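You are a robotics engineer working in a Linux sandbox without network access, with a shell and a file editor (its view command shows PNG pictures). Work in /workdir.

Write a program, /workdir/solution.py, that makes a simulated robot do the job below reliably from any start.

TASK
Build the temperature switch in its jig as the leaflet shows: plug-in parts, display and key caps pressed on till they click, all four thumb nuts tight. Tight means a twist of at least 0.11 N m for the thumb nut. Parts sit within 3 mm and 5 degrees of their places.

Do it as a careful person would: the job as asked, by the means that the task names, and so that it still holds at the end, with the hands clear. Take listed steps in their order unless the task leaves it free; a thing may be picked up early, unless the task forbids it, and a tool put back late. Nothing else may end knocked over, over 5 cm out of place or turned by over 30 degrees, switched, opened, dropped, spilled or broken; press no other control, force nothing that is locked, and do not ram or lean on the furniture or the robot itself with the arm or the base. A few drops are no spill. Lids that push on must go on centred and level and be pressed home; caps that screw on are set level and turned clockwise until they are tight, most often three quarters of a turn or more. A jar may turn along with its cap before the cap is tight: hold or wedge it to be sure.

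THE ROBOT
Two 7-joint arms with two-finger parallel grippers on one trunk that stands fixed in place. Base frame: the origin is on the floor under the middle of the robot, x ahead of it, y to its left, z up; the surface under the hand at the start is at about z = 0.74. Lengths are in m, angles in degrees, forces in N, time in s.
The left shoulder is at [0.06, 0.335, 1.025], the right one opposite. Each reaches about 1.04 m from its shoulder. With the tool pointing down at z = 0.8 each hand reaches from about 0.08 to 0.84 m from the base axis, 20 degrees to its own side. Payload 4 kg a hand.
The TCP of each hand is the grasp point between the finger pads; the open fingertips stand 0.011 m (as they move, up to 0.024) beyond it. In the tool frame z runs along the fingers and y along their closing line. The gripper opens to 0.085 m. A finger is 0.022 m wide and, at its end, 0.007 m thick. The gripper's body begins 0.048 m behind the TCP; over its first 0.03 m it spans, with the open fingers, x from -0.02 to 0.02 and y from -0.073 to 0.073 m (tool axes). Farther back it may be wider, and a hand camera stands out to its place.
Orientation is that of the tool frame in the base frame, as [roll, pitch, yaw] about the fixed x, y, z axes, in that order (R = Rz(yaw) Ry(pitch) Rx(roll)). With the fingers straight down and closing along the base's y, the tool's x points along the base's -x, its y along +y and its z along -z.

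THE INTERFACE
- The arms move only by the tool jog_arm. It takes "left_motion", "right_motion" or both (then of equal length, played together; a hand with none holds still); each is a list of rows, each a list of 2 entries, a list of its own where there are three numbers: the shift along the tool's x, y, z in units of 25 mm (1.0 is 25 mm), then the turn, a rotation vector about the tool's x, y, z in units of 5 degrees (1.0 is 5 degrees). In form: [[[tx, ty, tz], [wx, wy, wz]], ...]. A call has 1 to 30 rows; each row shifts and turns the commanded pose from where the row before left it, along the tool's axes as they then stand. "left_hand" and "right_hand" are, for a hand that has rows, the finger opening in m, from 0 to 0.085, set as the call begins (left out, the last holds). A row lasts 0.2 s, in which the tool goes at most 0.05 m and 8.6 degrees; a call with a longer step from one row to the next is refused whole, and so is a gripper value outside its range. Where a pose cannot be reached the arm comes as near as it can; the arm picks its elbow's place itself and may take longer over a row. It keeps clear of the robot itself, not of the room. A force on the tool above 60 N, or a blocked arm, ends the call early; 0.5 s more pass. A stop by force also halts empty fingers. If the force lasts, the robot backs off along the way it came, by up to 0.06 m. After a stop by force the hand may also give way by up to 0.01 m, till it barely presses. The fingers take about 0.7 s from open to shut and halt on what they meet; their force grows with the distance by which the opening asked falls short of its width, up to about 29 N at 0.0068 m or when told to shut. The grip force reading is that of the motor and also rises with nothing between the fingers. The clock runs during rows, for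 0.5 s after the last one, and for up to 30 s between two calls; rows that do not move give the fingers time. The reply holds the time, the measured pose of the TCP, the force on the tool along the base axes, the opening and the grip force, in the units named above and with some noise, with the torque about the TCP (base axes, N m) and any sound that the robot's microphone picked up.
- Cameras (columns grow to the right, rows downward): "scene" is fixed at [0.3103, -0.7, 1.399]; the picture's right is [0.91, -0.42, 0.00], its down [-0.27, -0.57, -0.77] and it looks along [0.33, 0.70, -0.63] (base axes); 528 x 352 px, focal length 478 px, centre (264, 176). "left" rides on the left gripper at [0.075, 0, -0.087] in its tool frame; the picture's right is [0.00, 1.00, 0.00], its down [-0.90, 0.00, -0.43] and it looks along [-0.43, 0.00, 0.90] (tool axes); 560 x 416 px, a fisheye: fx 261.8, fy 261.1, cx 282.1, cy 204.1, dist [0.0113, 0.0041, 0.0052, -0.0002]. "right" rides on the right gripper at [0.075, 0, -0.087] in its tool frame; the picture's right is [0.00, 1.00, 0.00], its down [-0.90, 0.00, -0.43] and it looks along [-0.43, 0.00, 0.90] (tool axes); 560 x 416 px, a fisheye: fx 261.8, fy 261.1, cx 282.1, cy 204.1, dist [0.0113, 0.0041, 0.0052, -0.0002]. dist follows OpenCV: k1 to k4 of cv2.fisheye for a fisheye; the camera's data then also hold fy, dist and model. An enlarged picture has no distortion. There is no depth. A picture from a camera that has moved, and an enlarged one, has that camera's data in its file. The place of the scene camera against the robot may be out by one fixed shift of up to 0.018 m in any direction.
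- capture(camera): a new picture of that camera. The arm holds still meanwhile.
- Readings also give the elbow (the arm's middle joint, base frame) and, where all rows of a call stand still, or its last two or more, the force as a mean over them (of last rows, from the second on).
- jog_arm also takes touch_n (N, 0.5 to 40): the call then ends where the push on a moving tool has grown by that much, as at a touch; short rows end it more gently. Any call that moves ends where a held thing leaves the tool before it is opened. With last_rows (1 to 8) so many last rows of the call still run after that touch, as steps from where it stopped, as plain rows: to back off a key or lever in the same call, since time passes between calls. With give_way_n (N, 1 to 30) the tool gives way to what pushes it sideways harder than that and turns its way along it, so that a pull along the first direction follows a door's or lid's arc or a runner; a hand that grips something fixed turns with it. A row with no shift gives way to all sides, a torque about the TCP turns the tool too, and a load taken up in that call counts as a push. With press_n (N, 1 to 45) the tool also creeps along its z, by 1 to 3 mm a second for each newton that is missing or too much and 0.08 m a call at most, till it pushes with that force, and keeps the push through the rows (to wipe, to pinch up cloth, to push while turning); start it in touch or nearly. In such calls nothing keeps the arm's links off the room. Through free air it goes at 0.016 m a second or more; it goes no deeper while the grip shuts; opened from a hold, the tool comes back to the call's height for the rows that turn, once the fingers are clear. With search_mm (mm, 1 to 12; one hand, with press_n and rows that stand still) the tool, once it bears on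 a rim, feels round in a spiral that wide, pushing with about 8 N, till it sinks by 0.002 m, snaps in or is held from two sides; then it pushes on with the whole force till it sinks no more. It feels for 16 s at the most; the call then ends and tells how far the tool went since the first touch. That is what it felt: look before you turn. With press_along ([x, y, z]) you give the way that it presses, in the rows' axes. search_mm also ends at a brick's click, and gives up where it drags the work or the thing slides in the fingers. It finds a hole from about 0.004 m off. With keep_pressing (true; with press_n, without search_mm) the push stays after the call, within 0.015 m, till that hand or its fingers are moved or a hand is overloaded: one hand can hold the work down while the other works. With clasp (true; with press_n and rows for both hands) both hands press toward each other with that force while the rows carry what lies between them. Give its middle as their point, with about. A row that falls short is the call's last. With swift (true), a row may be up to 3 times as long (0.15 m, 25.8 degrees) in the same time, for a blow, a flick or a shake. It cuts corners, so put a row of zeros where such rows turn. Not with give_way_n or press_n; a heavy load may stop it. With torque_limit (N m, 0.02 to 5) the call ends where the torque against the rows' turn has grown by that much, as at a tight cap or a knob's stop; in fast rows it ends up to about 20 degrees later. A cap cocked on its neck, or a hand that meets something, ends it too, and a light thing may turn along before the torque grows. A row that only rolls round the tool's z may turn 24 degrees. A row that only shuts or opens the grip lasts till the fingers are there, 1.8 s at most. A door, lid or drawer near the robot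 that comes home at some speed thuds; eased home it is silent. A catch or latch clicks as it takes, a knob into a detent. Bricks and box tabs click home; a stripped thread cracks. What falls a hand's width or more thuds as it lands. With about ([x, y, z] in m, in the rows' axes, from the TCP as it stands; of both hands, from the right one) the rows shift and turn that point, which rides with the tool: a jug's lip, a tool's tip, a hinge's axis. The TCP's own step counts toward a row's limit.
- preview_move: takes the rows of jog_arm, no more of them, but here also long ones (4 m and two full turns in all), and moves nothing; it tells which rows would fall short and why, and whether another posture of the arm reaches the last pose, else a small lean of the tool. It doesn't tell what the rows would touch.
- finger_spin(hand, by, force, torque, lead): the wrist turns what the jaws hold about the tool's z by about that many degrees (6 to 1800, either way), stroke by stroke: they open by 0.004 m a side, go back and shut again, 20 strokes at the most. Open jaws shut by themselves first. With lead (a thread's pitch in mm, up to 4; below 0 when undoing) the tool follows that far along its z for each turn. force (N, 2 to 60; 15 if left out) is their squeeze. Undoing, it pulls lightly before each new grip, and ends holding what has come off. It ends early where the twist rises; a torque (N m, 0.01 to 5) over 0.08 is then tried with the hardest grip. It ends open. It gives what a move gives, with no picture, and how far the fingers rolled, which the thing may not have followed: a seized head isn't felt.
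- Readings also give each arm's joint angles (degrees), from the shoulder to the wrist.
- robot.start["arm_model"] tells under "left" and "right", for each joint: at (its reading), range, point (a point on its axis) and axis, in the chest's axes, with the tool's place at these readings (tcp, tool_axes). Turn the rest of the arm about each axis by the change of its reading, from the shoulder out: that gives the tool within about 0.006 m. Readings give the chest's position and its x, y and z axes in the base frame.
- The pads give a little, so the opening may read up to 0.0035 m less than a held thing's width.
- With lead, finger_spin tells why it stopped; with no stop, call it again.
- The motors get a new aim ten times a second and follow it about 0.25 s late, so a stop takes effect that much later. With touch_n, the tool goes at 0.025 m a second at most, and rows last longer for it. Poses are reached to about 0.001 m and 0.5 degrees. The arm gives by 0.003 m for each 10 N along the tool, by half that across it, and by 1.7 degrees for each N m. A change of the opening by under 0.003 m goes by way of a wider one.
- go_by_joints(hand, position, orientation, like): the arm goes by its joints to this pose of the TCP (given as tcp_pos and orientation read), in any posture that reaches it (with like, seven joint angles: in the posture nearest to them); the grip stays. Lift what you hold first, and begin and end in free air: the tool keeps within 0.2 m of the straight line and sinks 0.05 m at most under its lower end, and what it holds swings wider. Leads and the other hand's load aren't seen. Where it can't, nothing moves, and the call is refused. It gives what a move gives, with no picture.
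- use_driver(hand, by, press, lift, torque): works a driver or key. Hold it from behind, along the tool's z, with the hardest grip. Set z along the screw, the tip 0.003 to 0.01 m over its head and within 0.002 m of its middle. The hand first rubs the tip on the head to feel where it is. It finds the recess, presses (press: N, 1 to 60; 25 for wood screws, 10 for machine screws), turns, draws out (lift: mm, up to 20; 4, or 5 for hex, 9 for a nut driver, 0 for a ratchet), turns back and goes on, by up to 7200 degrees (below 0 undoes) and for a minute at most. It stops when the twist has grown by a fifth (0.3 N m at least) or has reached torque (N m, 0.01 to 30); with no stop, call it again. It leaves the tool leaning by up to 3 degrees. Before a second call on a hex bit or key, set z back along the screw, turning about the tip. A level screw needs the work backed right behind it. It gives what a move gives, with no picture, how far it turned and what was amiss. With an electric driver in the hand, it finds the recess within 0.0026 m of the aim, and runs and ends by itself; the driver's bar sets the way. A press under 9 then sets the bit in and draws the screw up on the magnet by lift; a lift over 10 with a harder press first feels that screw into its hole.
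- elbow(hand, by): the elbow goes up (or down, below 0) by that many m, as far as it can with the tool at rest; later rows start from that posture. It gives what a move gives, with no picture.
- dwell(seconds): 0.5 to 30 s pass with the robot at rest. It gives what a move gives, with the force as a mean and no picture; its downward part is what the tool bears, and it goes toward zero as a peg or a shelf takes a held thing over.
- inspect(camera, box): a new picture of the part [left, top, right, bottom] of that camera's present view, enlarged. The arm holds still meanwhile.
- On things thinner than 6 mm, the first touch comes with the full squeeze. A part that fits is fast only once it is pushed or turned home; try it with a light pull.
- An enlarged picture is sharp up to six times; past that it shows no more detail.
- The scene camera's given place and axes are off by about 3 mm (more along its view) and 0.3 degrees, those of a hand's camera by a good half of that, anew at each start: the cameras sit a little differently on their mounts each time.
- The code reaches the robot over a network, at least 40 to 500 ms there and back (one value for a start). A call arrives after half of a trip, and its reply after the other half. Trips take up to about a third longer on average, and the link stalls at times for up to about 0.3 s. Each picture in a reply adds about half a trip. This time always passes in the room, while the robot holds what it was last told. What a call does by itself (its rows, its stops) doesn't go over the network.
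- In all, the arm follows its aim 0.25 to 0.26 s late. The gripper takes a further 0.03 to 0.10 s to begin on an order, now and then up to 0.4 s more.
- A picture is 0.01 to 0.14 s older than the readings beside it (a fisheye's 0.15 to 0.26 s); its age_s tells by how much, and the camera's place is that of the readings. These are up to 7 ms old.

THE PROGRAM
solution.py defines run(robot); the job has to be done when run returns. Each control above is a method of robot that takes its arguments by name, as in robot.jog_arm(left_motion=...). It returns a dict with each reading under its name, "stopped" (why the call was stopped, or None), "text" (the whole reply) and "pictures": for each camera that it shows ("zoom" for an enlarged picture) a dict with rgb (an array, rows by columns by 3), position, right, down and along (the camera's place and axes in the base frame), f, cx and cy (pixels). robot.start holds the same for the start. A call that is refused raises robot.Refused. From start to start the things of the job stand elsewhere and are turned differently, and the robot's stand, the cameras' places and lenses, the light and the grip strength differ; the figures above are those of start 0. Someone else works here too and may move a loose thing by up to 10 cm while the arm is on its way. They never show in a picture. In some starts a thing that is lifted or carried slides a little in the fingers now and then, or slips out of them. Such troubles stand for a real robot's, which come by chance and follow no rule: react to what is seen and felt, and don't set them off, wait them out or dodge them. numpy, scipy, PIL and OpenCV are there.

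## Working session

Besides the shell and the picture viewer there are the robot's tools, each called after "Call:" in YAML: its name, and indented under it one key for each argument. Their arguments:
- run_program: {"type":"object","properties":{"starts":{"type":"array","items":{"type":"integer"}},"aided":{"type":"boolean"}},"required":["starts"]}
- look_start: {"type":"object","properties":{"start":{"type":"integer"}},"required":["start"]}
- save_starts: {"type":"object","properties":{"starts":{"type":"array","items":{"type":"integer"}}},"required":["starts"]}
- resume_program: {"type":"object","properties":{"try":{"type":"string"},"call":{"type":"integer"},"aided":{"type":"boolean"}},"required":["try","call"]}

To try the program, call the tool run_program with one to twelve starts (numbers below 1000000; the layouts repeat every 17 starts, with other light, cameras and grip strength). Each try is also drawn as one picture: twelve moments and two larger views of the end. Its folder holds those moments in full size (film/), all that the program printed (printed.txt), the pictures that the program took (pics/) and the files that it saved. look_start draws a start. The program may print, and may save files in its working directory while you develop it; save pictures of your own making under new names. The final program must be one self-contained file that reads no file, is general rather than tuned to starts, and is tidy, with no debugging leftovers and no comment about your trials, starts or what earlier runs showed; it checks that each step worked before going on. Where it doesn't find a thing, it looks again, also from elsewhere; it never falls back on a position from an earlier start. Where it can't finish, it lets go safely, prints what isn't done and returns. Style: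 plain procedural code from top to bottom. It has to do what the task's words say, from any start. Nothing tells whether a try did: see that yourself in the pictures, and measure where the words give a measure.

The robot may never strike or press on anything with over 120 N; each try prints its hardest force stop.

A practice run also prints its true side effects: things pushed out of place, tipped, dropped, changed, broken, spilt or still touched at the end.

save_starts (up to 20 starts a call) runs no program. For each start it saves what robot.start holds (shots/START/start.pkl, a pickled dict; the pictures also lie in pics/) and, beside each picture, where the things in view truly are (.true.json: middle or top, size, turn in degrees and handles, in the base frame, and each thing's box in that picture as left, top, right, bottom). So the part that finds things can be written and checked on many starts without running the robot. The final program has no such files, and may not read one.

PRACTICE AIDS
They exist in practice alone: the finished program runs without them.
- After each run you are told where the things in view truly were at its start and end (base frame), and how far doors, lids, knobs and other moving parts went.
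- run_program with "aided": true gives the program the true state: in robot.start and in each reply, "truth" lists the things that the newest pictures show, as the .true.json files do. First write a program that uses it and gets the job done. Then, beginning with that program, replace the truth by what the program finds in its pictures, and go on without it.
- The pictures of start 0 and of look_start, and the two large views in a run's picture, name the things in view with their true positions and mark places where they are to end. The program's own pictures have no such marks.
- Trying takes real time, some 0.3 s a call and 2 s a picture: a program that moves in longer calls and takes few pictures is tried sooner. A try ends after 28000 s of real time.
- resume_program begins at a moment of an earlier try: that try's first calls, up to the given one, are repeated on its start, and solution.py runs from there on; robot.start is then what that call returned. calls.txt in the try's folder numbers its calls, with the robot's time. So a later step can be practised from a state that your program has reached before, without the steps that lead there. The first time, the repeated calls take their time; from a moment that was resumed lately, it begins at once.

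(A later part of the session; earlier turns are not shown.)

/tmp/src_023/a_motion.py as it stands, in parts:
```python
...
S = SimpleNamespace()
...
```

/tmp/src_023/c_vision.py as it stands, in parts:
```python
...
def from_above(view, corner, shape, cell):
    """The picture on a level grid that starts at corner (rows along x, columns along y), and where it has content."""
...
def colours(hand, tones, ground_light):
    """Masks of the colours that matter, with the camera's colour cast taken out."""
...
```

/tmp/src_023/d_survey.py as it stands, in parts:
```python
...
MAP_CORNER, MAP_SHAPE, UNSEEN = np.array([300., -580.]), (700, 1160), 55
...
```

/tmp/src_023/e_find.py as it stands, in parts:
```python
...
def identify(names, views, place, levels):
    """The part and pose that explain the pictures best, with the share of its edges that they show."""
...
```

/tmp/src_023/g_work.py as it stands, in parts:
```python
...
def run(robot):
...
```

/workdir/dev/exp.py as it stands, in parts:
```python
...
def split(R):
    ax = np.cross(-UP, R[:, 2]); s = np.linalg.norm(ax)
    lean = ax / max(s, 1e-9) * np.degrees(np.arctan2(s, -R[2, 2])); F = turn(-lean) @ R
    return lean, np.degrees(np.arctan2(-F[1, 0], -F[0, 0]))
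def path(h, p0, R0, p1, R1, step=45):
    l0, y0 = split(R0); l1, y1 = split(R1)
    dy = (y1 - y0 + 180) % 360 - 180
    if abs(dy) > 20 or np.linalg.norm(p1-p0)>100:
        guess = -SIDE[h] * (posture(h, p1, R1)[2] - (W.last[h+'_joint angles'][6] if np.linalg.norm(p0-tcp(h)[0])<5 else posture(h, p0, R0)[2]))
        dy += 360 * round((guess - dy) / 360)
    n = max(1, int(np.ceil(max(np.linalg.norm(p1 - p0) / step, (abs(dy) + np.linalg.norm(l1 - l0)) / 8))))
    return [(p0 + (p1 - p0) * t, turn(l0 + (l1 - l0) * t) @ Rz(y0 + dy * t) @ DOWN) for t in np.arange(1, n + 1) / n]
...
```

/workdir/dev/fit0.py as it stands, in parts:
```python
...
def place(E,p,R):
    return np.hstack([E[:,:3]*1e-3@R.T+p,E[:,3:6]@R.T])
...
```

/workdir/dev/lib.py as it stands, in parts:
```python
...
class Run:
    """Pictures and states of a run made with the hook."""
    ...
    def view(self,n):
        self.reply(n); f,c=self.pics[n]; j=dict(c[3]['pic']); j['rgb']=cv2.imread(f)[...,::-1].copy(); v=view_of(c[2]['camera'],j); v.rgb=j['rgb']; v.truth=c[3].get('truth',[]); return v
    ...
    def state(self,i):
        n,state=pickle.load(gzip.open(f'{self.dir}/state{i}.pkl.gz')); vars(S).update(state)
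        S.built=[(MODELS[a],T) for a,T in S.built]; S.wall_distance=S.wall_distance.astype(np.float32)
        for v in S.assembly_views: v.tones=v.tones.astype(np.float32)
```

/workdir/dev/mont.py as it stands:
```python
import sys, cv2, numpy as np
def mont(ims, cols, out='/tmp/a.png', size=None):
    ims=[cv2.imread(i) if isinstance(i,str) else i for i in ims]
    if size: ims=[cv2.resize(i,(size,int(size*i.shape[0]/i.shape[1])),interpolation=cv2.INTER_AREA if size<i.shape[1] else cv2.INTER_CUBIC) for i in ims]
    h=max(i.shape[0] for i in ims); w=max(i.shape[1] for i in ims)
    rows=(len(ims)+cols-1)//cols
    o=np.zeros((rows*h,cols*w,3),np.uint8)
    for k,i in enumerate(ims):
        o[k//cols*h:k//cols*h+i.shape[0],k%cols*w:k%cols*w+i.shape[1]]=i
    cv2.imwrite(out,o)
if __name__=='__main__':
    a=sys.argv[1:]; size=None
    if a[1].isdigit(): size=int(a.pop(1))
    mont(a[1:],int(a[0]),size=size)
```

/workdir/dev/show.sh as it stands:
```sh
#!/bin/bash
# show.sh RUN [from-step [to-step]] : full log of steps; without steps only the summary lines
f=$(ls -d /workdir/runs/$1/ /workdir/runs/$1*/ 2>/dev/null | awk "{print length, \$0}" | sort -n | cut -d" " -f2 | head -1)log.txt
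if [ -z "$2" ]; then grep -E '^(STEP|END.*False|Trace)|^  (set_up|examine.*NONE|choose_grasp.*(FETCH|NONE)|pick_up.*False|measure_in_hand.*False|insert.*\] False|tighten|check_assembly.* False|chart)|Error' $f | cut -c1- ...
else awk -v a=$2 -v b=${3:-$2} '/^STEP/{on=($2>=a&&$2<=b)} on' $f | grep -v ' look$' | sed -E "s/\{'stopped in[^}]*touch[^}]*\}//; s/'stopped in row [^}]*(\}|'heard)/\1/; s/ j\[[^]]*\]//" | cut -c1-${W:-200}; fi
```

View /tmp/a.png

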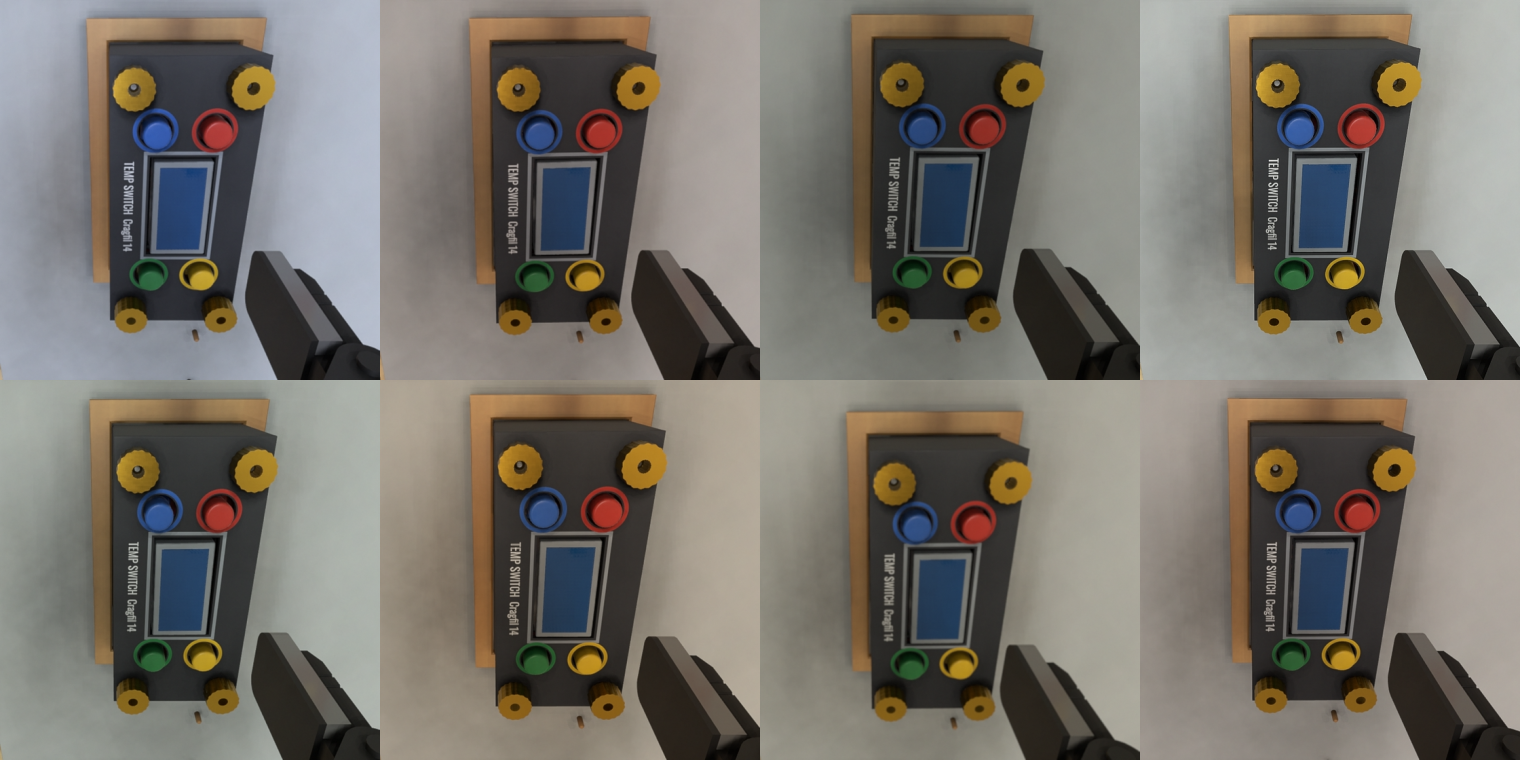

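```bash
cd /workdir && W=175 dev/show.sh 023_start54 8 | grep -vE '^  chart|_hand.: 85.0' | head -50; echo; W=175 dev/show.sh 023_start48 8 | grep -vE '^  chart|_hand.: 85.0' | head -50
```

```text
STEP 8 pillar call 324 t 760.9
  identify [1.5s] ['pillar'] 2v at [739.48 229.68 770.8 ] -> pillar 0.51 [741.44 227.09 756.86] tilt 90.0 yaw -179.9
  identify [1.7s] ['pillar'] 4v at [739.48 229.68 770.8 ] -> pillar 0.38 [753.89 220.41 755.97] tilt 89.7 yaw -179.5
  examine [3.2s] pillar -> NONE
  identify [1.5s] ['pillar'] 2v at [738.51 246.28 770.8 ] -> pillar 0.52 [744.06 228.12 743.87] tilt 78.5 yaw 174.0
  identify [1.7s] ['pillar'] 4v at [738.51 246.28 770.8 ] -> pillar 0.40 [737.45 232.05 750.6 ] tilt 90.4 yaw -179.8
  examine [3.3s] pillar -> NONE
    #347 t807 l r8  [ 430.3  401.  1019.8] lean [ 0. -0.] yaw 90.1 F[0.2, 0.3, -0.1] w85.1  
    #354 t821 r r8  [ 430.1 -400.  1019.7] lean [ 0.1 -0. ] yaw -90.1 F[0.4, -0.2, 0.5] w84.9  
  identify [0.9s] ['pillar'] 2v at [738.88 212.73 770.8 ] -> pillar 0.38 [730.23 219.95 754.77] tilt 90.2 yaw 0.1
  identify [0.5s] ['pillar'] 4v at [738.88 212.73 770.8 ] -> pillar 0.29 [750.82 205.65 772.87] tilt 176.2 yaw 166.7
  examine [1.6s] pillar -> NONE
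  identify [0.9s] ['pillar'] 2v at [739.41 230.18 770.8 ] -> pillar 0.51 [741.21 249.39 755.98] tilt 87.9 yaw -0.0
  identify [1.6s] ['pillar'] 4v at [739.41 230.18 770.8 ] -> pillar 0.35 [754.36 240.78 750.98] tilt 88.7 yaw 180.0
  examine [2.6s] pillar -> NONE
  identify [0.2s] ['pillar'] 2v at [639.37  24.32 770.8 ] -> pillar 0.28 [644.21  23.75 773.33] tilt 179.3 yaw -11.1
  examine [0.3s] pillar -> NONE
  identify [0.3s] ['pillar'] 2v at [661.93 -35.03 770.8 ] -> pillar 0.85 [662.29 -35.79 773.41] tilt 179.0 yaw 33.7
  examine [0.3s] pillar -> pillar [662.17 -35.84 750.8 ] tilt 0.0 yaw 79.4
  choose_grasp [0.0s] right cost 3.4 direct gap 18 [662.17 -35.84 786.76] lean [-0.  0.] yaw -145.6
    #379 t872 l r18  [ 429.3  400.4 1019.7] lean [-0.1 -0. ] yaw 90.1 F[-0.4, 0.5, 0.3] w85.1  
    #380 t875 r r14 {'right_hand': 18.0} [662.3 -36.3 841. ] lean [0.1 0.1] yaw -145.4 F[-0.5, -0.5, 0.1] w17.7  
    #381 t878 r r9 {'touch_n': 5} [662.9 -36.  810.8] lean [ 0.1 -0. ] yaw -145.9 F[-0.2, 0.9, 0.0] w17.7  
    #383 t881 r r8 {'touch_n': 4} [663.1 -35.7 786.7] lean [ 0.1 -0. ] yaw -145.9 F[-0.1, 0.5, 0.1] w17.7  
    #384 t883 r r3 {'right_hand': 0.0} [663.2 -35.7 787. ] lean [ 0.1 -0. ] yaw -145.9 F[-0.3, -0.7, -0.8] w10.4  
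    #385 t885 r r4  [662.7 -35.8 793.1] lean [ 0.1 -0. ] yaw -145.9 F[0.0, -0.6, 0.3] w10.4  
  pick_up [0.1s] True share 0.91 [-0.84  0.02 35.61] tilt 180.0 yaw 180.0
    #386 t888 r r12  [570.8  18.7 851.7] lean [-0.   0.3] yaw -134.5 F[-0.5, -0.6, 1.0] w10.4  
  measure_in_hand [0.1s] True [-0.43 -0.01 35.61] tilt 179.9 yaw -180.0 agree 0.78
    #388 t891 r r7 {'touch_n': 4} [570.2  18.4 840.9] lean [-0.   0.3] yaw -134.5 F[0.2, 1.1, 0.0] w10.4  
    #389 t895 r r16 {'touch_n': 4} [570.9  19.4 799.3] lean [-0.2 -0.2] yaw -134.6 F[-0.3, -0.3, 0.3] w10.4  stopped in row 16 (right hand): TOUCH
  insert [0.2s] True clicked False err [0.68 0.62 0.29]
    #390 t897 r r2 {'right_hand': 15.4} [570.9  19.4 799.2] lean [-0.2 -0.2] yaw -134.6 F[0.2, -0.2, -0.3] w15.9  
    #391 t899 r r7  [571.2  19.3 841.8] lean [-0.2 -0.2] yaw -134.6 F[0.7, -0.4, 0.0] w15.9  
  check_assembly [0.2s] pillar True share 0.76  | studs [-0.09  0.22] | power board [-0.48  0.83]
END 8 pillar True

STEP 8 pillar call 347 t 624.6
  identify [1.4s] ['pillar'] 2v at [738.75 246.24 770.9 ] -> pillar 0.52 [740.86 249.13 757.48] tilt 89.4 yaw -179.9
  identify [2.4s] ['pillar'] 4v at [738.75 246.24 770.9 ] -> pillar 0.40 [736.29 229.21 753.  ] tilt 90.1 yaw -179.8
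  examine [3.9s] pillar -> NONE
  identify [0.8s] ['pillar'] 2v at [610.69 -27.41 770.9 ] -> pillar 0.85 [602.76 -17.76 755.51] tilt 90.2 yaw -141.9
  identify [0.4s] ['pillar'] 4v at [610.69 -27.41 770.9 ] -> pillar 0.72 [602.75 -17.68 755.53] tilt 89.7 yaw 38.0
  examine [1.3s] pillar -> pillar [602.75 -17.68 755.53] tilt 89.7 yaw 38.0
  choose_grasp [0.5s] right cost 105.9 FETCH up [-0.02  0.17  0.98] gap 19 [619.16 -38.65 777.87] lean [12.4  9.7] yaw 128.0
    #364 t657 l r19  [ 430.4  402.1 1022. ] lean [-0.1  0.1] yaw 90.0 F[0.0, -0.2, 0.1] w85.4  
    #365 t662 r r22 {'right_hand': 19.0} [628.4 -51.7 841.2] lean [12.4  9.9] yaw 128.2 F[0.2, -0.2, -0.3] w18.9  
    #366 t665 r r10 {'touch_n': 5} [621.8 -44.  799.1] lean [12.4  9.9] yaw 128.2 F[-0.1, -0.2, 0.5] w18.9  
    #368 t668 r r8 {'touch_n': 4} [617.8 -39.2 777. ] lean [12.4  9.9] yaw 128.2 F[0.3, 0.8, 1.0] w18.9  
    #369 t669 r r3 {'touch_n': 4} [618.6 -39.6 778.3] lean [12.4  9.9] yaw 128.2 F[-1.1, 0.4, 0.0] w18.9  
    #370 t670 r r3 {'touch_n': 4} [618.6 -39.6 778.4] lean [12.4  9.7] yaw 127.7 F[0.9, 0.8, -0.2] w18.9  
    #371 t671 r r3 {'touch_n': 4} [618.9 -38.8 777.1] lean [12.4  9.7] yaw 127.7 F[0.7, -0.6, -0.2] w18.9  
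    #372 t672 r r3 {'right_hand': 0.0} [615.8 -41.3 777.4] lean [12.1 10.3] yaw 127.6 F[-6.9, -4.6, 3.8] w9.1  
    #373 t674 r r4  [616.1 -41.4 779. ] lean [11.9 10.4] yaw 127.6 F[-5.1, -4.9, -1.7] w9.1  
  pick_up [0.1s] False share 0.8 [-19.68   0.06  28.03] tilt 106.0 yaw -87.8
    #374 t676 r r2 {'right_hand': 15.1} [616.  -41.4 779. ] lean [11.9 10.4] yaw 127.6 F[0.1, -0.1, 0.3] w15.1  
    #375 t678 r r8  [631.8 -53.5 845.7] lean [12.6  9.7] yaw 127.8 F[0.2, 0.3, -0.1] w15.1  
  identify [1.0s] ['pillar'] 2v at [609.53 -26.34 755.58] -> pillar 0.78 [612.24 -38.06 756.02] tilt 90.2 yaw 37.5
  identify [0.5s] ['pillar'] 4v at [609.53 -26.34 755.58] -> pillar 0.73 [598.44 -20.72 755.32] tilt 90.4 yaw 37.9
  examine [1.7s] pillar -> pillar [611.97 -38.06 755.19] tilt 89.6 yaw 37.9
  choose_grasp [0.6s] right cost 202.4 FETCH up [ 0.01 -0.17 -0.98] gap 19 [615.01 -41.95 777.57] lean [12.9 10.1] yaw 128.0
    #384 t699 r r23 {'right_hand': 19.0} [626.7 -56.6 841.4] lean [13.   9.9] yaw 127.9 F[0.6, -0.7, -0.2] w19.3  
    #385 t702 r r10 {'touch_n': 5} [619.9 -45.4 801.2] lean [13.   9.9] yaw 127.9 F[-0.6, -0.6, 0.3] w19.3  
    #387 t704 r r8 {'touch_n': 4} [614.3 -41.  777.2] lean [13.   9.9] yaw 127.9 F[0.2, -0.1, -0.6] w19.3  
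    #388 t706 r r3 {'touch_n': 4} [615.2 -42.3 777.3] lean [13.   9.9] yaw 127.9 F[0.2, 0.3, -0.2] w19.3  
    #389 t707 r r3 {'right_hand': 0.0} [615.3 -42.3 777.5] lean [13.2 10.3] yaw 127.9 F[-0.1, 0.5, 1.3] w9.5  
    #390 t708 r r4  [616.1 -41.8 784.8] lean [13.2 10.3] yaw 127.9 F[-0.3, 0.5, -0.2] w9.5  
  pick_up [0.1s] True share 0.83 [ 1.08 -0.02 22.69] tilt 74.0 yaw -90.9
  choose_spot [0.4s] [549.5  -76.41 782.41] lean [55.4 32. ] yaw -60.0 rise 0.0
    #391 t716 r r30  [567.1 -95.6 849. ] lean [52.3 30.5] yaw -72.6 F[-0.6, 0.8, 0.7] w9.5  
    #392 t717 r r4  [562.1 -99.  848.8] lean [55.3 32. ] yaw -60.1 F[0.5, 0.6, 0.3] w9.5  
    #393 t720 r r9 {'touch_n': 5} [548.7 -76.9 796.6] lean [55.3 32.1] yaw -60.1 F[0.4, -0.2, 0.4] w9.5  
    #394 t723 r r14 {'touch_n': 2} [548.9 -76.9 782.4] lean [55.3 32.1] yaw -60.1 F[-1.1, 0.5, 0.4] w9.5  stopped in row 11 (right hand): TOUCH
    #395 t724 r r2 {'right_hand': 17.5} [549.8 -77.  782.5] lean [55.3 32.1] yaw -60.1 F[-0.5, 1.0, -0.5] w17.2  
    #396 t726 r r9  [ 569.4 -109.4  842.2] lean [55.3 32. ] yaw -60.1 F[-0.5, -0.3, -0.3] w17.2  
  identify [0.3s] ['pillar'] 2v at [539.35 -60.56 762.55] -> pillar 0.83 [542.05 -63.66 750.38] tilt 1.4 yaw 161.0
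  examine [0.3s] pillar -> pillar [541.78 -63.3  750.9 ] tilt 0.0 yaw -177.8
  choose_grasp [1.5s] right cost 0.1 direct gap 18 [541.78 -63.3  786.86] lean [0. 0.] yaw -132.8
    #401 t737 r r9 {'right_hand': 18.0} [542.  -63.1 840.6] lean [0.1 0.1] yaw -132.6 F[0.1, 0.1, 0.0] w18.4  
    #402 t740 r r9 {'touch_n': 5} [542.9 -63.2 810.3] lean [0.1 0.1] yaw -132.5 F[-0.2, -0.5, -0.2] w18.4  
    #404 t742 r r8 {'touch_n': 4} [542.5 -62.7 787.4] lean [0.1 0.1] yaw -133.0 F[-0.2, 0.5, -0.6] w18.4  
    #405 t743 r r3 {'touch_n': 4} [542.  -63.7 786.6] lean [0.1 0.1] yaw -133.0 F[0.1, -0.6, 0.7] w18.4  
    #406 t745 r r3 {'right_hand': 0.0} [541.9 -63.7 786.6] lean [-0.1 -0.4] yaw -133.0 F[0.0, 0.4, -0.3] w10.0  
    #407 t746 r r4  [541.4 -63.9 792.7] lean [-0.1 -0.4] yaw -133.0 F[0.1, -0.4, -0.5] w10.0  
  pick_up [0.0s] True share 0.81 [ 0.1   0.02 35.86] tilt 180.0 yaw 180.0
    #408 t749 r r11  [568.7  17.3 853.7] lean [-0.1  0.1] yaw -134.7 F[0.6, -0.2, -0.2] w9.8  
  measure_in_hand [0.1s] True [-0.82  0.14 35.86] tilt 180.0 yaw -180.0 agree 0.78
```

```bash
cd /workdir && W=175 dev/show.sh 023_start50 8 9 | grep -vE '^  chart|_hand.: 85.0' | head -90; echo; W=175 dev/show.sh 023_start48 18 | grep -vE '^  chart|_hand.: 85.0' | head -18
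```

```text
STEP 8 pillar call 293 t 611.7
    #294 t616 l r16  [ 429.9  401.  1018.6] lean [ 0.  -0.1] yaw 90.1 F[-0.1, -0.2, -0.5] w85.1  
  identify [0.3s] ['pillar'] 2v at [ 681.32 -165.86  770.8 ] -> pillar 0.80 [ 680.94 -165.59  750.46] tilt 0.1 yaw -43.6
  examine [0.3s] pillar -> pillar [ 681.08 -165.53  750.8 ] tilt 0.0 yaw -85.3
  choose_grasp [0.0s] right cost 0.1 direct gap 18 [ 681.08 -165.53  786.76] lean [-0.  0.] yaw -145.3
    #299 t627 r r10 {'right_hand': 18.0} [ 681.1 -164.3  840.6] lean [0.  0.1] yaw -145.2 F[-0.1, -0.7, 0.1] w17.9  
    #300 t630 r r9 {'touch_n': 5} [ 680.7 -164.8  810.4] lean [0.  0.1] yaw -145.2 F[0.1, -0.6, 0.1] w17.9  
    #302 t632 r r8 {'touch_n': 4} [ 680.7 -165.7  786.6] lean [0.  0.1] yaw -145.2 F[0.0, -0.1, -0.4] w17.9  
    #303 t634 r r3 {'right_hand': 0.0} [ 680.6 -165.7  786.5] lean [0.  0.1] yaw -145.2 F[-0.2, -0.3, 0.8] w10.2  
    #304 t636 r r4  [ 680.6 -165.2  792.8] lean [0.  0.1] yaw -145.1 F[0.4, -1.4, 0.0] w10.2  
  pick_up [0.0s] True share 0.88 [ 0.34  0.02 35.89] tilt 180.0 yaw 180.0
    #305 t639 r r14  [569.5  18.5 852.3] lean [0.  0.1] yaw -135.2 F[-0.1, 0.6, 0.1] w0.0  stopped in row 14 (right hand): the held thing left the tool
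  insert [0.0s] False clicked False err [-0.39  0.91 53.01]
    #306 t641 r r2 {'right_hand': 8.0} [569.6  18.4 852.4] lean [0.  0.1] yaw -135.2 F[-0.1, 0.5, -0.6] w8.1  
    #307 t642 r r3  [569.4  19.2 864.4] lean [0.  0.1] yaw -135.2 F[0.0, 0.1, -0.5] w8.1  
  identify [2.4s] ['pillar'] 2v at [569.7   18.73 802.95] -> pillar 0.51 [570.62  19.67 761.87] tilt 89.8 yaw -179.7
  identify [3.1s] ['pillar'] 4v at [569.7   18.73 802.95] -> pillar 0.42 [570.14  41.62 761.1 ] tilt 88.2 yaw -178.6
  examine [5.6s] pillar -> NONE
    #322 t671 r r8  [ 430.6 -400.8 1020.7] lean [ 0. -0.] yaw -89.7 F[-0.4, 0.1, 0.2] w85.3  
  identify [0.8s] ['pillar'] 2v at [756.05 382.15 770.8 ] -> pillar 0.49 [744.51 387.82 759.86] tilt 89.6 yaw 97.6
  identify [0.5s] ['pillar'] 4v at [756.05 382.15 770.8 ] -> pillar 0.29 [744.25 389.32 751.4 ] tilt 2.3 yaw 1.1
  examine [1.4s] pillar -> NONE
  identify [0.8s] ['pillar'] 2v at [777.25 384.49 770.8 ] -> pillar 0.52 [785.1  414.87 756.52] tilt 90.9 yaw -83.1
  identify [0.5s] ['pillar'] 4v at [777.25 384.49 770.8 ] -> pillar 0.26 [753.41 393.77 755.44] tilt 88.6 yaw 92.0
  examine [1.5s] pillar -> NONE
  identify [1.0s] ['pillar'] 2v at [613.08 -24.5  770.8 ] -> pillar 0.85 [621.33 -16.96 755.79] tilt 89.3 yaw -55.4
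  identify [0.5s] ['pillar'] 4v at [613.08 -24.5  770.8 ] -> pillar 0.76 [621.09 -16.99 755.17] tilt 88.9 yaw -55.8
  examine [1.7s] pillar -> pillar [621.09 -16.99 755.17] tilt 88.9 yaw -55.8
  choose_grasp [0.7s] left cost 55.2 FETCH up [-0.  0.  1.] gap 19 [602.42 -29.67 777.68] lean [ 17.3 -25.5] yaw 34.2
    #353 t729 l r14 {'left_hand': 19.0} [574.  -48.6 841.9] lean [ 17.1 -25.2] yaw 34.2 F[-1.2, 0.5, -0.2] w18.9  
    #354 t733 l r10 {'touch_n': 5} [591.3 -36.3 799. ] lean [ 17.6 -25.4] yaw 34.2 F[-0.3, 0.0, 0.5] w18.9  
    #356 t736 l r8 {'touch_n': 4} [601.4 -30.2 778.2] lean [ 17.6 -25.4] yaw 34.2 F[0.2, -1.4, 1.5] w18.9  
    #357 t737 l r3 {'left_hand': 0.0} [601.4 -30.2 778.2] lean [ 17.6 -25.4] yaw 34.2 F[0.0, -0.6, -0.2] w9.5  
    #358 t739 l r4  [602.5 -30.4 783.9] lean [ 17.6 -25.4] yaw 34.3 F[-0.8, 0.2, -0.2] w9.5  
  pick_up [0.1s] True share 0.8 [-8.55 -0.01 31.92] tilt 122.0 yaw -89.1
  choose_spot [0.5s] [645.82 -78.23 774.96] lean [-56.  15.] yaw 75.0 rise 0.0
    #359 t745 l r23  [652.2 -52.6 842.5] lean [-56.2  15. ] yaw 75.1 F[0.3, 0.3, 1.3] w9.5  
    #360 t748 l r9 {'touch_n': 5} [645.2 -78.7 788.4] lean [-56.2  15.1] yaw 75.0 F[1.1, 0.8, 0.2] w9.5  
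    #361 t751 l r13 {'touch_n': 2} [645.5 -77.9 775.1] lean [-56.2  15.1] yaw 75.0 F[-0.2, -0.2, 1.1] w9.5  stopped in row 10 (left hand): TOUCH
    #362 t752 l r2 {'left_hand': 17.5} [645.5 -77.9 775. ] lean [-56.1  15.6] yaw 74.5 F[-0.9, -0.5, 0.0] w17.7  
    #363 t755 l r9  [656.6 -39.  842.5] lean [-56.1  15.2] yaw 74.7 F[-0.1, 0.2, -0.8] w17.7  
    #364 t760 l r19  [ 430.1  400.5 1020.3] lean [ 0.1 -0.4] yaw 89.9 F[-0.5, 0.5, -0.1] w17.7  
  identify [0.2s] ['pillar'] 2v at [639.66 -99.71 762.02] -> pillar 0.85 [639.75 -99.09 750.64] tilt 0.1 yaw -170.0
  examine [0.3s] pillar -> pillar [639.75 -99.11 750.8 ] tilt 0.0 yaw -146.1
  choose_grasp [0.0s] right cost 0.1 direct gap 18 [639.75 -99.11 786.76] lean [ 0. -0.] yaw -146.1
    #369 t770 r r10 {'right_hand': 18.0} [639.3 -98.3 841.4] lean [-0.1  0.1] yaw -145.9 F[0.0, 0.5, 0.3] w18.1  
    #370 t773 r r9 {'touch_n': 5} [639.6 -99.1 810.9] lean [-0.1  0.1] yaw -145.9 F[-0.3, 0.1, 0.0] w18.1  
    #372 t776 r r8 {'touch_n': 4} [639.7 -98.9 786.2] lean [-0.1  0.2] yaw -145.9 F[-0.7, -0.2, -0.2] w18.1  
    #373 t777 r r3 {'right_hand': 0.0} [639.7 -98.8 786.5] lean [-0.1  0.1] yaw -145.9 F[-0.3, 0.1, -1.0] w9.2  
    #374 t779 r r4  [640.4 -98.6 793.3] lean [-0.1  0.1] yaw -145.9 F[-0.3, 0.4, 0.6] w9.2  
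  pick_up [0.0s] True share 0.84 [ 0.05  0.   35.32] tilt 180.0 yaw 180.0
    #375 t782 r r13  [570.3  17.2 851.9] lean [-0.  -0.1] yaw -135.1 F[-0.3, -1.1, -0.4] w9.2  
  measure_in_hand [0.1s] True [-0.11 -0.08 35.32] tilt 180.0 yaw -180.0 agree 0.74
    #377 t785 r r7 {'touch_n': 4} [570.5  17.9 840.8] lean [-0.  -0.1] yaw -135.1 F[-0.7, 0.1, 1.2] w9.2  
    #378 t786 r r3 {'touch_n': 4} [570.5  17.9 840.9] lean [-0.  -0.1] yaw -135.1 F[-0.2, -1.4, -0.5] w9.2  
    #379 t788 r r3 {'touch_n': 4} [569.4  17.9 839.7] lean [0.1 0.1] yaw -134.7 F[0.7, -0.2, 0.1] w9.2  
    #380 t789 r r3 {'touch_n': 4} [570.5  17.7 841. ] lean [0.1 0.1] yaw -134.7 F[0.2, -0.1, -0.7] w9.2  
    #381 t791 r r3 {'touch_n': 4} [570.6  17.7 839.9] lean [0.1 0.1] yaw -134.7 F[0.0, -0.2, -0.2] w9.2  
    #382 t792 r r3 {'touch_n': 4} [570.6  17.8 840. ] lean [0.1 0.1] yaw -134.7 F[0.0, 0.6, 0.7] w9.2  
    #383 t794 r r3 {'touch_n': 4} [569.6  18.1 840.8] lean [0.1 0.1] yaw -134.7 F[0.1, -0.3, 0.2] w9.2  
    #384 t798 r r16 {'touch_n': 4} [570.2  18.4 798.2] lean [0.1 0. ] yaw -134.7 F[-0.1, -0.9, 2.8] w9.2  
  insert [0.2s] True clicked False err [ 0.01  0.64 -0.52]
    #385 t799 r r2 {'right_hand': 14.2} [570.1  18.2 795.8] lean [0.1 0. ] yaw -134.7 F[-0.5, 0.7, -0.1] w15.0  
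    #386 t801 r r7  [570.3  18.3 841.5] lean [0.1 0. ] yaw -134.7 F[0.6, 0.3, 0.0] w15.0  
  check_assembly [0.2s] pillar True share 0.66  | studs [0.2  0.46] | power board [0.78 1.16]
END 8 pillar True
STEP 9 display board call 390 t 808.4
    #391 t814 r r19  [ 429.5 -400.2 1022. ] lean [-0.  -0.2] yaw -90.0 F[0.3, 0.3, 0.0] w85.3  
  identify [0.8s] ['display board'] 2v at [664.17 229.9  759.8 ] -> display board 0.85 [663.88 230.16 760.15] tilt 0.2 yaw -89.9
  examine [0.9s] display board -> display board [663.88 230.13 760.17] tilt 0.0 yaw -89.9
  choose_grasp [0.0s] left cost 2.4 direct gap 59 [663.88 230.13 778.29] lean [-0.  0.] yaw 90.1
    #396 t823 l r4 {'left_hand': 58.9} [663.7 229.5 840.7] lean [ 0.2 -0.1] yaw 89.8 F[0.0, 0.7, -0.2] w59.0  
    #397 t826 l r9 {'touch_n': 5} [663.4 230.1 802.3] lean [ 0.1 -0.2] yaw 89.9 F[0.0, -0.2, -0.3] w59.0  
    #399 t829 l r8 {'touch_n': 4} [663.3 230.1 778.9] lean [ 0.1 -0.1] yaw 89.9 F[-0.5, -0.4, -0.4] w59.0  
    #400 t831 l r3 {'left_hand': 0.0} [664.3 230.6 779. ] lean [0.1 0.2] yaw 90.3 F[0.1, 0.5, 1.7] w51.0  
    #401 t832 l r4  [663.7 229.9 784.6] lean [-0.   0.3] yaw 90.2 F[0.7, -0.5, 0.1] w51.0  
  pick_up [0.1s] True share 0.86 [-0.03  0.   18.72] tilt 180.0 yaw 0.0
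    #402 t836 l r11  [591.3  70.4 841.8] lean [0.2 0. ] yaw 90.3 F[0.0, -0.2, -0.1] w0.0  stopped in row 11 (left hand): the held thing left the tool
  insert [0.0s] False clicked False err [ 0.77  0.47 37.68]
    #403 t837 l r2 {'left_hand': 8.0} [591.4  70.6 841.7] lean [0.2 0. ] yaw 90.3 F[0.1, 1.3, 0.0] w8.0  
    #404 t838 l r3  [591.3  71.1 853.7] lean [ 0.2 -0.1] yaw 90.3 F[-1.1, 0.0, 0.5] w8.0  
  identify [11.5s] ['display board'] 2v at [591.3   70.49 802.95] -> display board 0.77 [597.65  72.26 802.85] tilt 0.1 yaw -87.1
  examine [11.6s] display board -> display board [597.66  72.24 802.86] tilt 0.0 yaw -87.1
  choose_grasp [0.0s] left cost 0.8 direct gap 59 [597.66  72.24 820.98] lean [0. 0.] yaw 92.9
    #409 t858 l r6 {'left_hand': 58.9} [597.   72.5 845.6] lean [-0.1 -0.1] yaw 93.0 F[-0.6, -0.3, -0.2] w59.1  
    #411 t861 l r8 {'touch_n': 4} [597.8  72.4 820.1] lean [-0.1 -0.1] yaw 92.9 F[-0.2, 0.2, 0.0] w59.1  
    #412 t862 l r3 {'touch_n': 4} [598.   72.2 821.5] lean [-0.1 -0.1] yaw 92.9 F[0.3, -0.4, -0.4] w59.1  
    #413 t864 l r3 {'left_hand': 0.0} [597.9  72.3 821.4] lean [-0.1 -0.1] yaw 92.9 F[0.1, 0.8, 0.2] w51.0  
    #414 t866 l r4  [598.2  72.1 827.2] lean [-0.1 -0.1] yaw 93.0 F[-0.3, 0.1, -0.2] w51.0  
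  pick_up [0.1s] True share 0.87 [-0.14  0.   18.52] tilt 180.0 yaw 0.0

STEP 18 nut call 714 t 1638.2
  identify [1.5s] ['nut', 'yellow cap'] 2v at [ 612.82 -122.13  759.9 ] -> nut 0.65 [ 612.39 -121.2   750.84] tilt 3.8 yaw 31.2
  examine [1.6s] nut -> nut [ 612.3  -121.59  750.9 ] tilt 0.0 yaw 43.3
  choose_grasp [1.3s] right cost 47.4 FETCH up [0. 0. 1.] gap 24 [ 612.3  -121.59  776.14] lean [ 0. -0.] yaw -136.7
    #719 t1649 r r9 {'right_hand': 24.0} [ 613.4 -121.6  842.4] lean [ 0.3 -0. ] yaw -136.6 F[-0.2, -0.7, 0.0] w23.9  
    #720 t1652 r r10 {'touch_n': 5} [ 613.3 -121.2  800.3] lean [ 0.3 -0. ] yaw -136.5 F[0.3, -0.2, 0.0] w23.9  
    #722 t1654 r r8 {'touch_n': 4} [ 613.5 -123.8  780.9] lean [ 0.1 -0. ] yaw -136.6 F[0.4, -2.1, -0.6] w23.9  stopped in row 7 (right hand): TOUCH
  pick_up [0.0s] False share 0.88 
    #723 t1657 r r8  [ 612.  -121.9  841.8] lean [-0.1  0. ] yaw -136.5 F[-0.2, 1.3, 0.0] w23.9  
  identify [2.1s] ['nut', 'yellow cap'] 2v at [ 612.3  -121.59  756.4 ] -> nut 0.88 [ 612.14 -121.72  751.22] tilt 0.9 yaw 3.6
  examine [2.2s] nut -> nut [ 612.19 -121.65  750.9 ] tilt 0.0 yaw 2.5
  choose_grasp [1.3s] right cost 47.6 FETCH up [0. 0. 1.] gap 24 [ 612.19 -121.65  776.14] lean [-0.  0.] yaw -117.5
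    #728 t1668 r r7 {'right_hand': 24.0} [ 611.8 -119.8  841.9] lean [-0.2  0.3] yaw -117.6 F[-0.4, 0.8, -0.1] w23.9  
    #729 t1672 r r10 {'touch_n': 5} [ 610.7 -119.9  799.4] lean [0. 0.] yaw -117.6 F[1.0, -0.1, 0.3] w23.9  
    #731 t1674 r r8 {'touch_n': 4} [ 613.9 -122.3  775.8] lean [0. 0.] yaw -117.6 F[-0.6, -0.8, 0.1] w23.9  
    #732 t1675 r r3 {'touch_n': 4} [ 612.4 -121.8  777. ] lean [0. 0.] yaw -117.6 F[-0.1, -0.4, -0.2] w23.9  
    #733 t1676 r r3 {'right_hand': 0.0} [ 612.7 -121.   777.3] lean [ 0.  -0.1] yaw -117.5 F[1.8, 1.5, 1.8] w14.5  
    #734 t1678 r r4  [ 611.6 -120.4  781.8] lean [0.1 0. ] yaw -117.5 F[0.9, 2.2, -1.8] w14.5  
```

```bash
cd /workdir && cat > /tmp/t.py <<'E'
exec(open('/workdir/dev/lib.py').read())
import subprocess,re
R=Run('023_start48'); fs=[R.pics[n][0] for n in R.pics if 714<n<731 or 356<n<368 or 376<n<387]
print([os.path.basename(f) for f in fs],[n for n in R.pics if 714<n<731 or 356<n<368 or 376<n<387])
subprocess.run(['python3','dev/mont.py','6','250']+fs)
acc=[];rej=[]
for f in sorted(glob.glob('/workdir/runs/02[123]*/log.txt')):
    last=None
    for l in open(f):
        m=re.match(r"  identify.* (\d)v at .* -> (.*?) (\d\.\d\d) \[",l)
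        if m: last=(float(m.group(3)),m.group(2),m.group(1),f.split('/')[3])
        if l.startswith('  examine'): (rej if 'NONE' in l else acc).append(last)
print(len(acc),sorted(acc)[:16]); print(sorted(rej)[-10:])
E
python3 /tmp/t.py
```

```text
['403_zoom.png', '405_zoom.png', '407_zoom.png', '409_zoom.png', '413_zoom.png', '424_zoom.png', '426_zoom.png', '428_zoom.png', '430_zoom.png', '433_zoom.png', '779_zoom.png', '781_zoom.png', '784_zoom.png', '788_zoom.png', '790_zoom.png', '793_zoom.png'] [357, 359, 361, 363, 367, 377, 379, 381, 383, 386, 716, 718, 721, 725, 727, 730]
465 [(0.59, 'jig', '2', '023_start40'), (0.61, 'cover', '2', '021_start4'), (0.61, 'cover', '2', '023_start44'), (0.61, 'nut', '2', '023_start54'), (0.62, 'nut', '2', '022_start43'), (0.64, 'nut', '2', '023_start35'), (0.65, 'blue cap', '2', '022_start37'), (0.65, 'nut', '2', '023_start48'), (0.65, 'pillar', '4', '022_start37'), (0.65, 'relay', '4', '022_start37'), (0.66, 'nut', '2', '021_start2'), (0.66, 'nut', '2', '022_start37'), (0.66, 'pillar', '4', '022_start37'), (0.66, 'relay', '4', '023_start54'), (0.67, 'buzzer', '2', '021_start7'), (0.67, 'pillar', '2', '022_start37')]
[(0.31, 'pillar', '4', '021_start4'), (0.35, 'pillar', '4', '023_start49'), (0.35, 'pillar', '4', '023_start54'), (0.37, 'pillar', '4', '021_start11'), (0.37, 'pillar', '4', '021_start11'), (0.38, 'pillar', '4', '021_start11'), (0.38, 'pillar', '4', '023_start54'), (0.4, 'pillar', '4', '023_start48'), (0.4, 'pillar', '4', '023_start54'), (0.42, 'pillar', '4', '023_start50')]
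```

View /tmp/a.png

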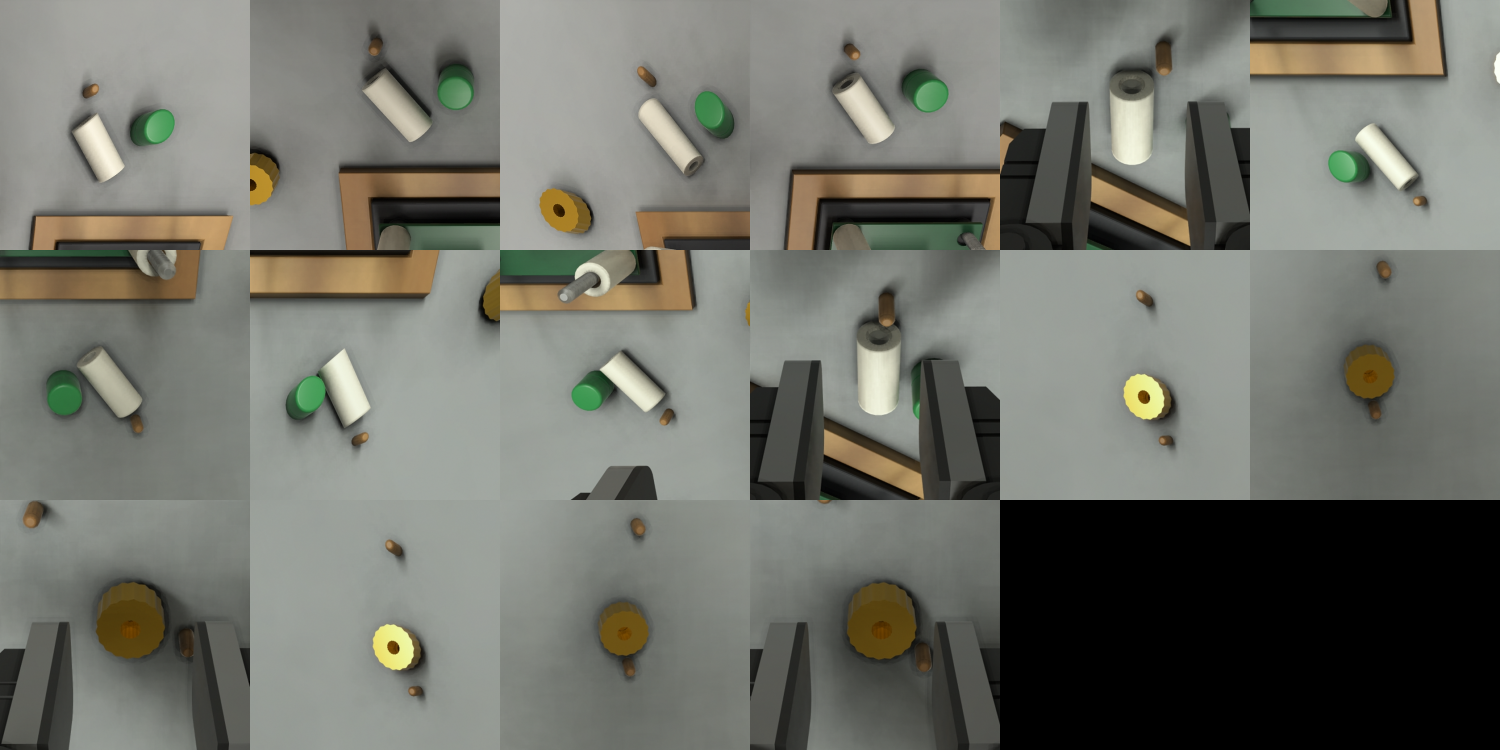

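```bash
cd /workdir && cat > /tmp/t.py <<'E'
exec(open('/workdir/dev/lib.py').read())
import subprocess
fs=[]
for run in ('023_start48','023_start50','022_start37'):
    R=Run(run); R.state(0)
    print([(b.colour,round(b.area),b.place[:2].round().tolist()) for b in S.blobs if b.colour in('wood','orange','red') and b.area<100])
    for n in sorted(R.pics)[:8]:
        v=R.view(n); flat,inside=from_above(v,np.array([*MAP_CORNER,S.mat]),MAP_SHAPE,1)
        if not inside[612-300,-60+580]: continue
        im=np.clip(np.exp(flat)-12,0,255).astype(np.uint8)[...,::-1]*inside[...,None]
        m=colours(v.hand,flat,np.percentile(flat.mean(2)[inside],60))
        im2=im.copy(); im2[m['wood']&inside]=(0,255,255)
        x=np.vstack([a[250:380,400:640][::-1,::-1] for a in (im,im2)])
        cv2.imwrite(f'/tmp/v{run}{n}.png',cv2.resize(x,None,fx=2,fy=2)); fs.append(f'/tmp/v{run}{n}.png')
subprocess.run(['python3','dev/mont.py','3','480']+fs)
E
python3 /tmp/t.py
```

```text
[('wood', 11, [615.0, -45.0]), ('wood', 42, [708.0, 117.0]), ('wood', 11, [615.0, -137.0]), ('wood', 46, [722.0, 124.0]), ('wood', 13, [615.0, -183.0])]
[('orange', 50, [567.0, 320.0]), ('wood', 13, [615.0, -182.0]), ('wood', 17, [615.0, -45.0])]
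[('wood', 15, [614.0, -45.0]), ('wood', 13, [614.0, -182.0])]
```

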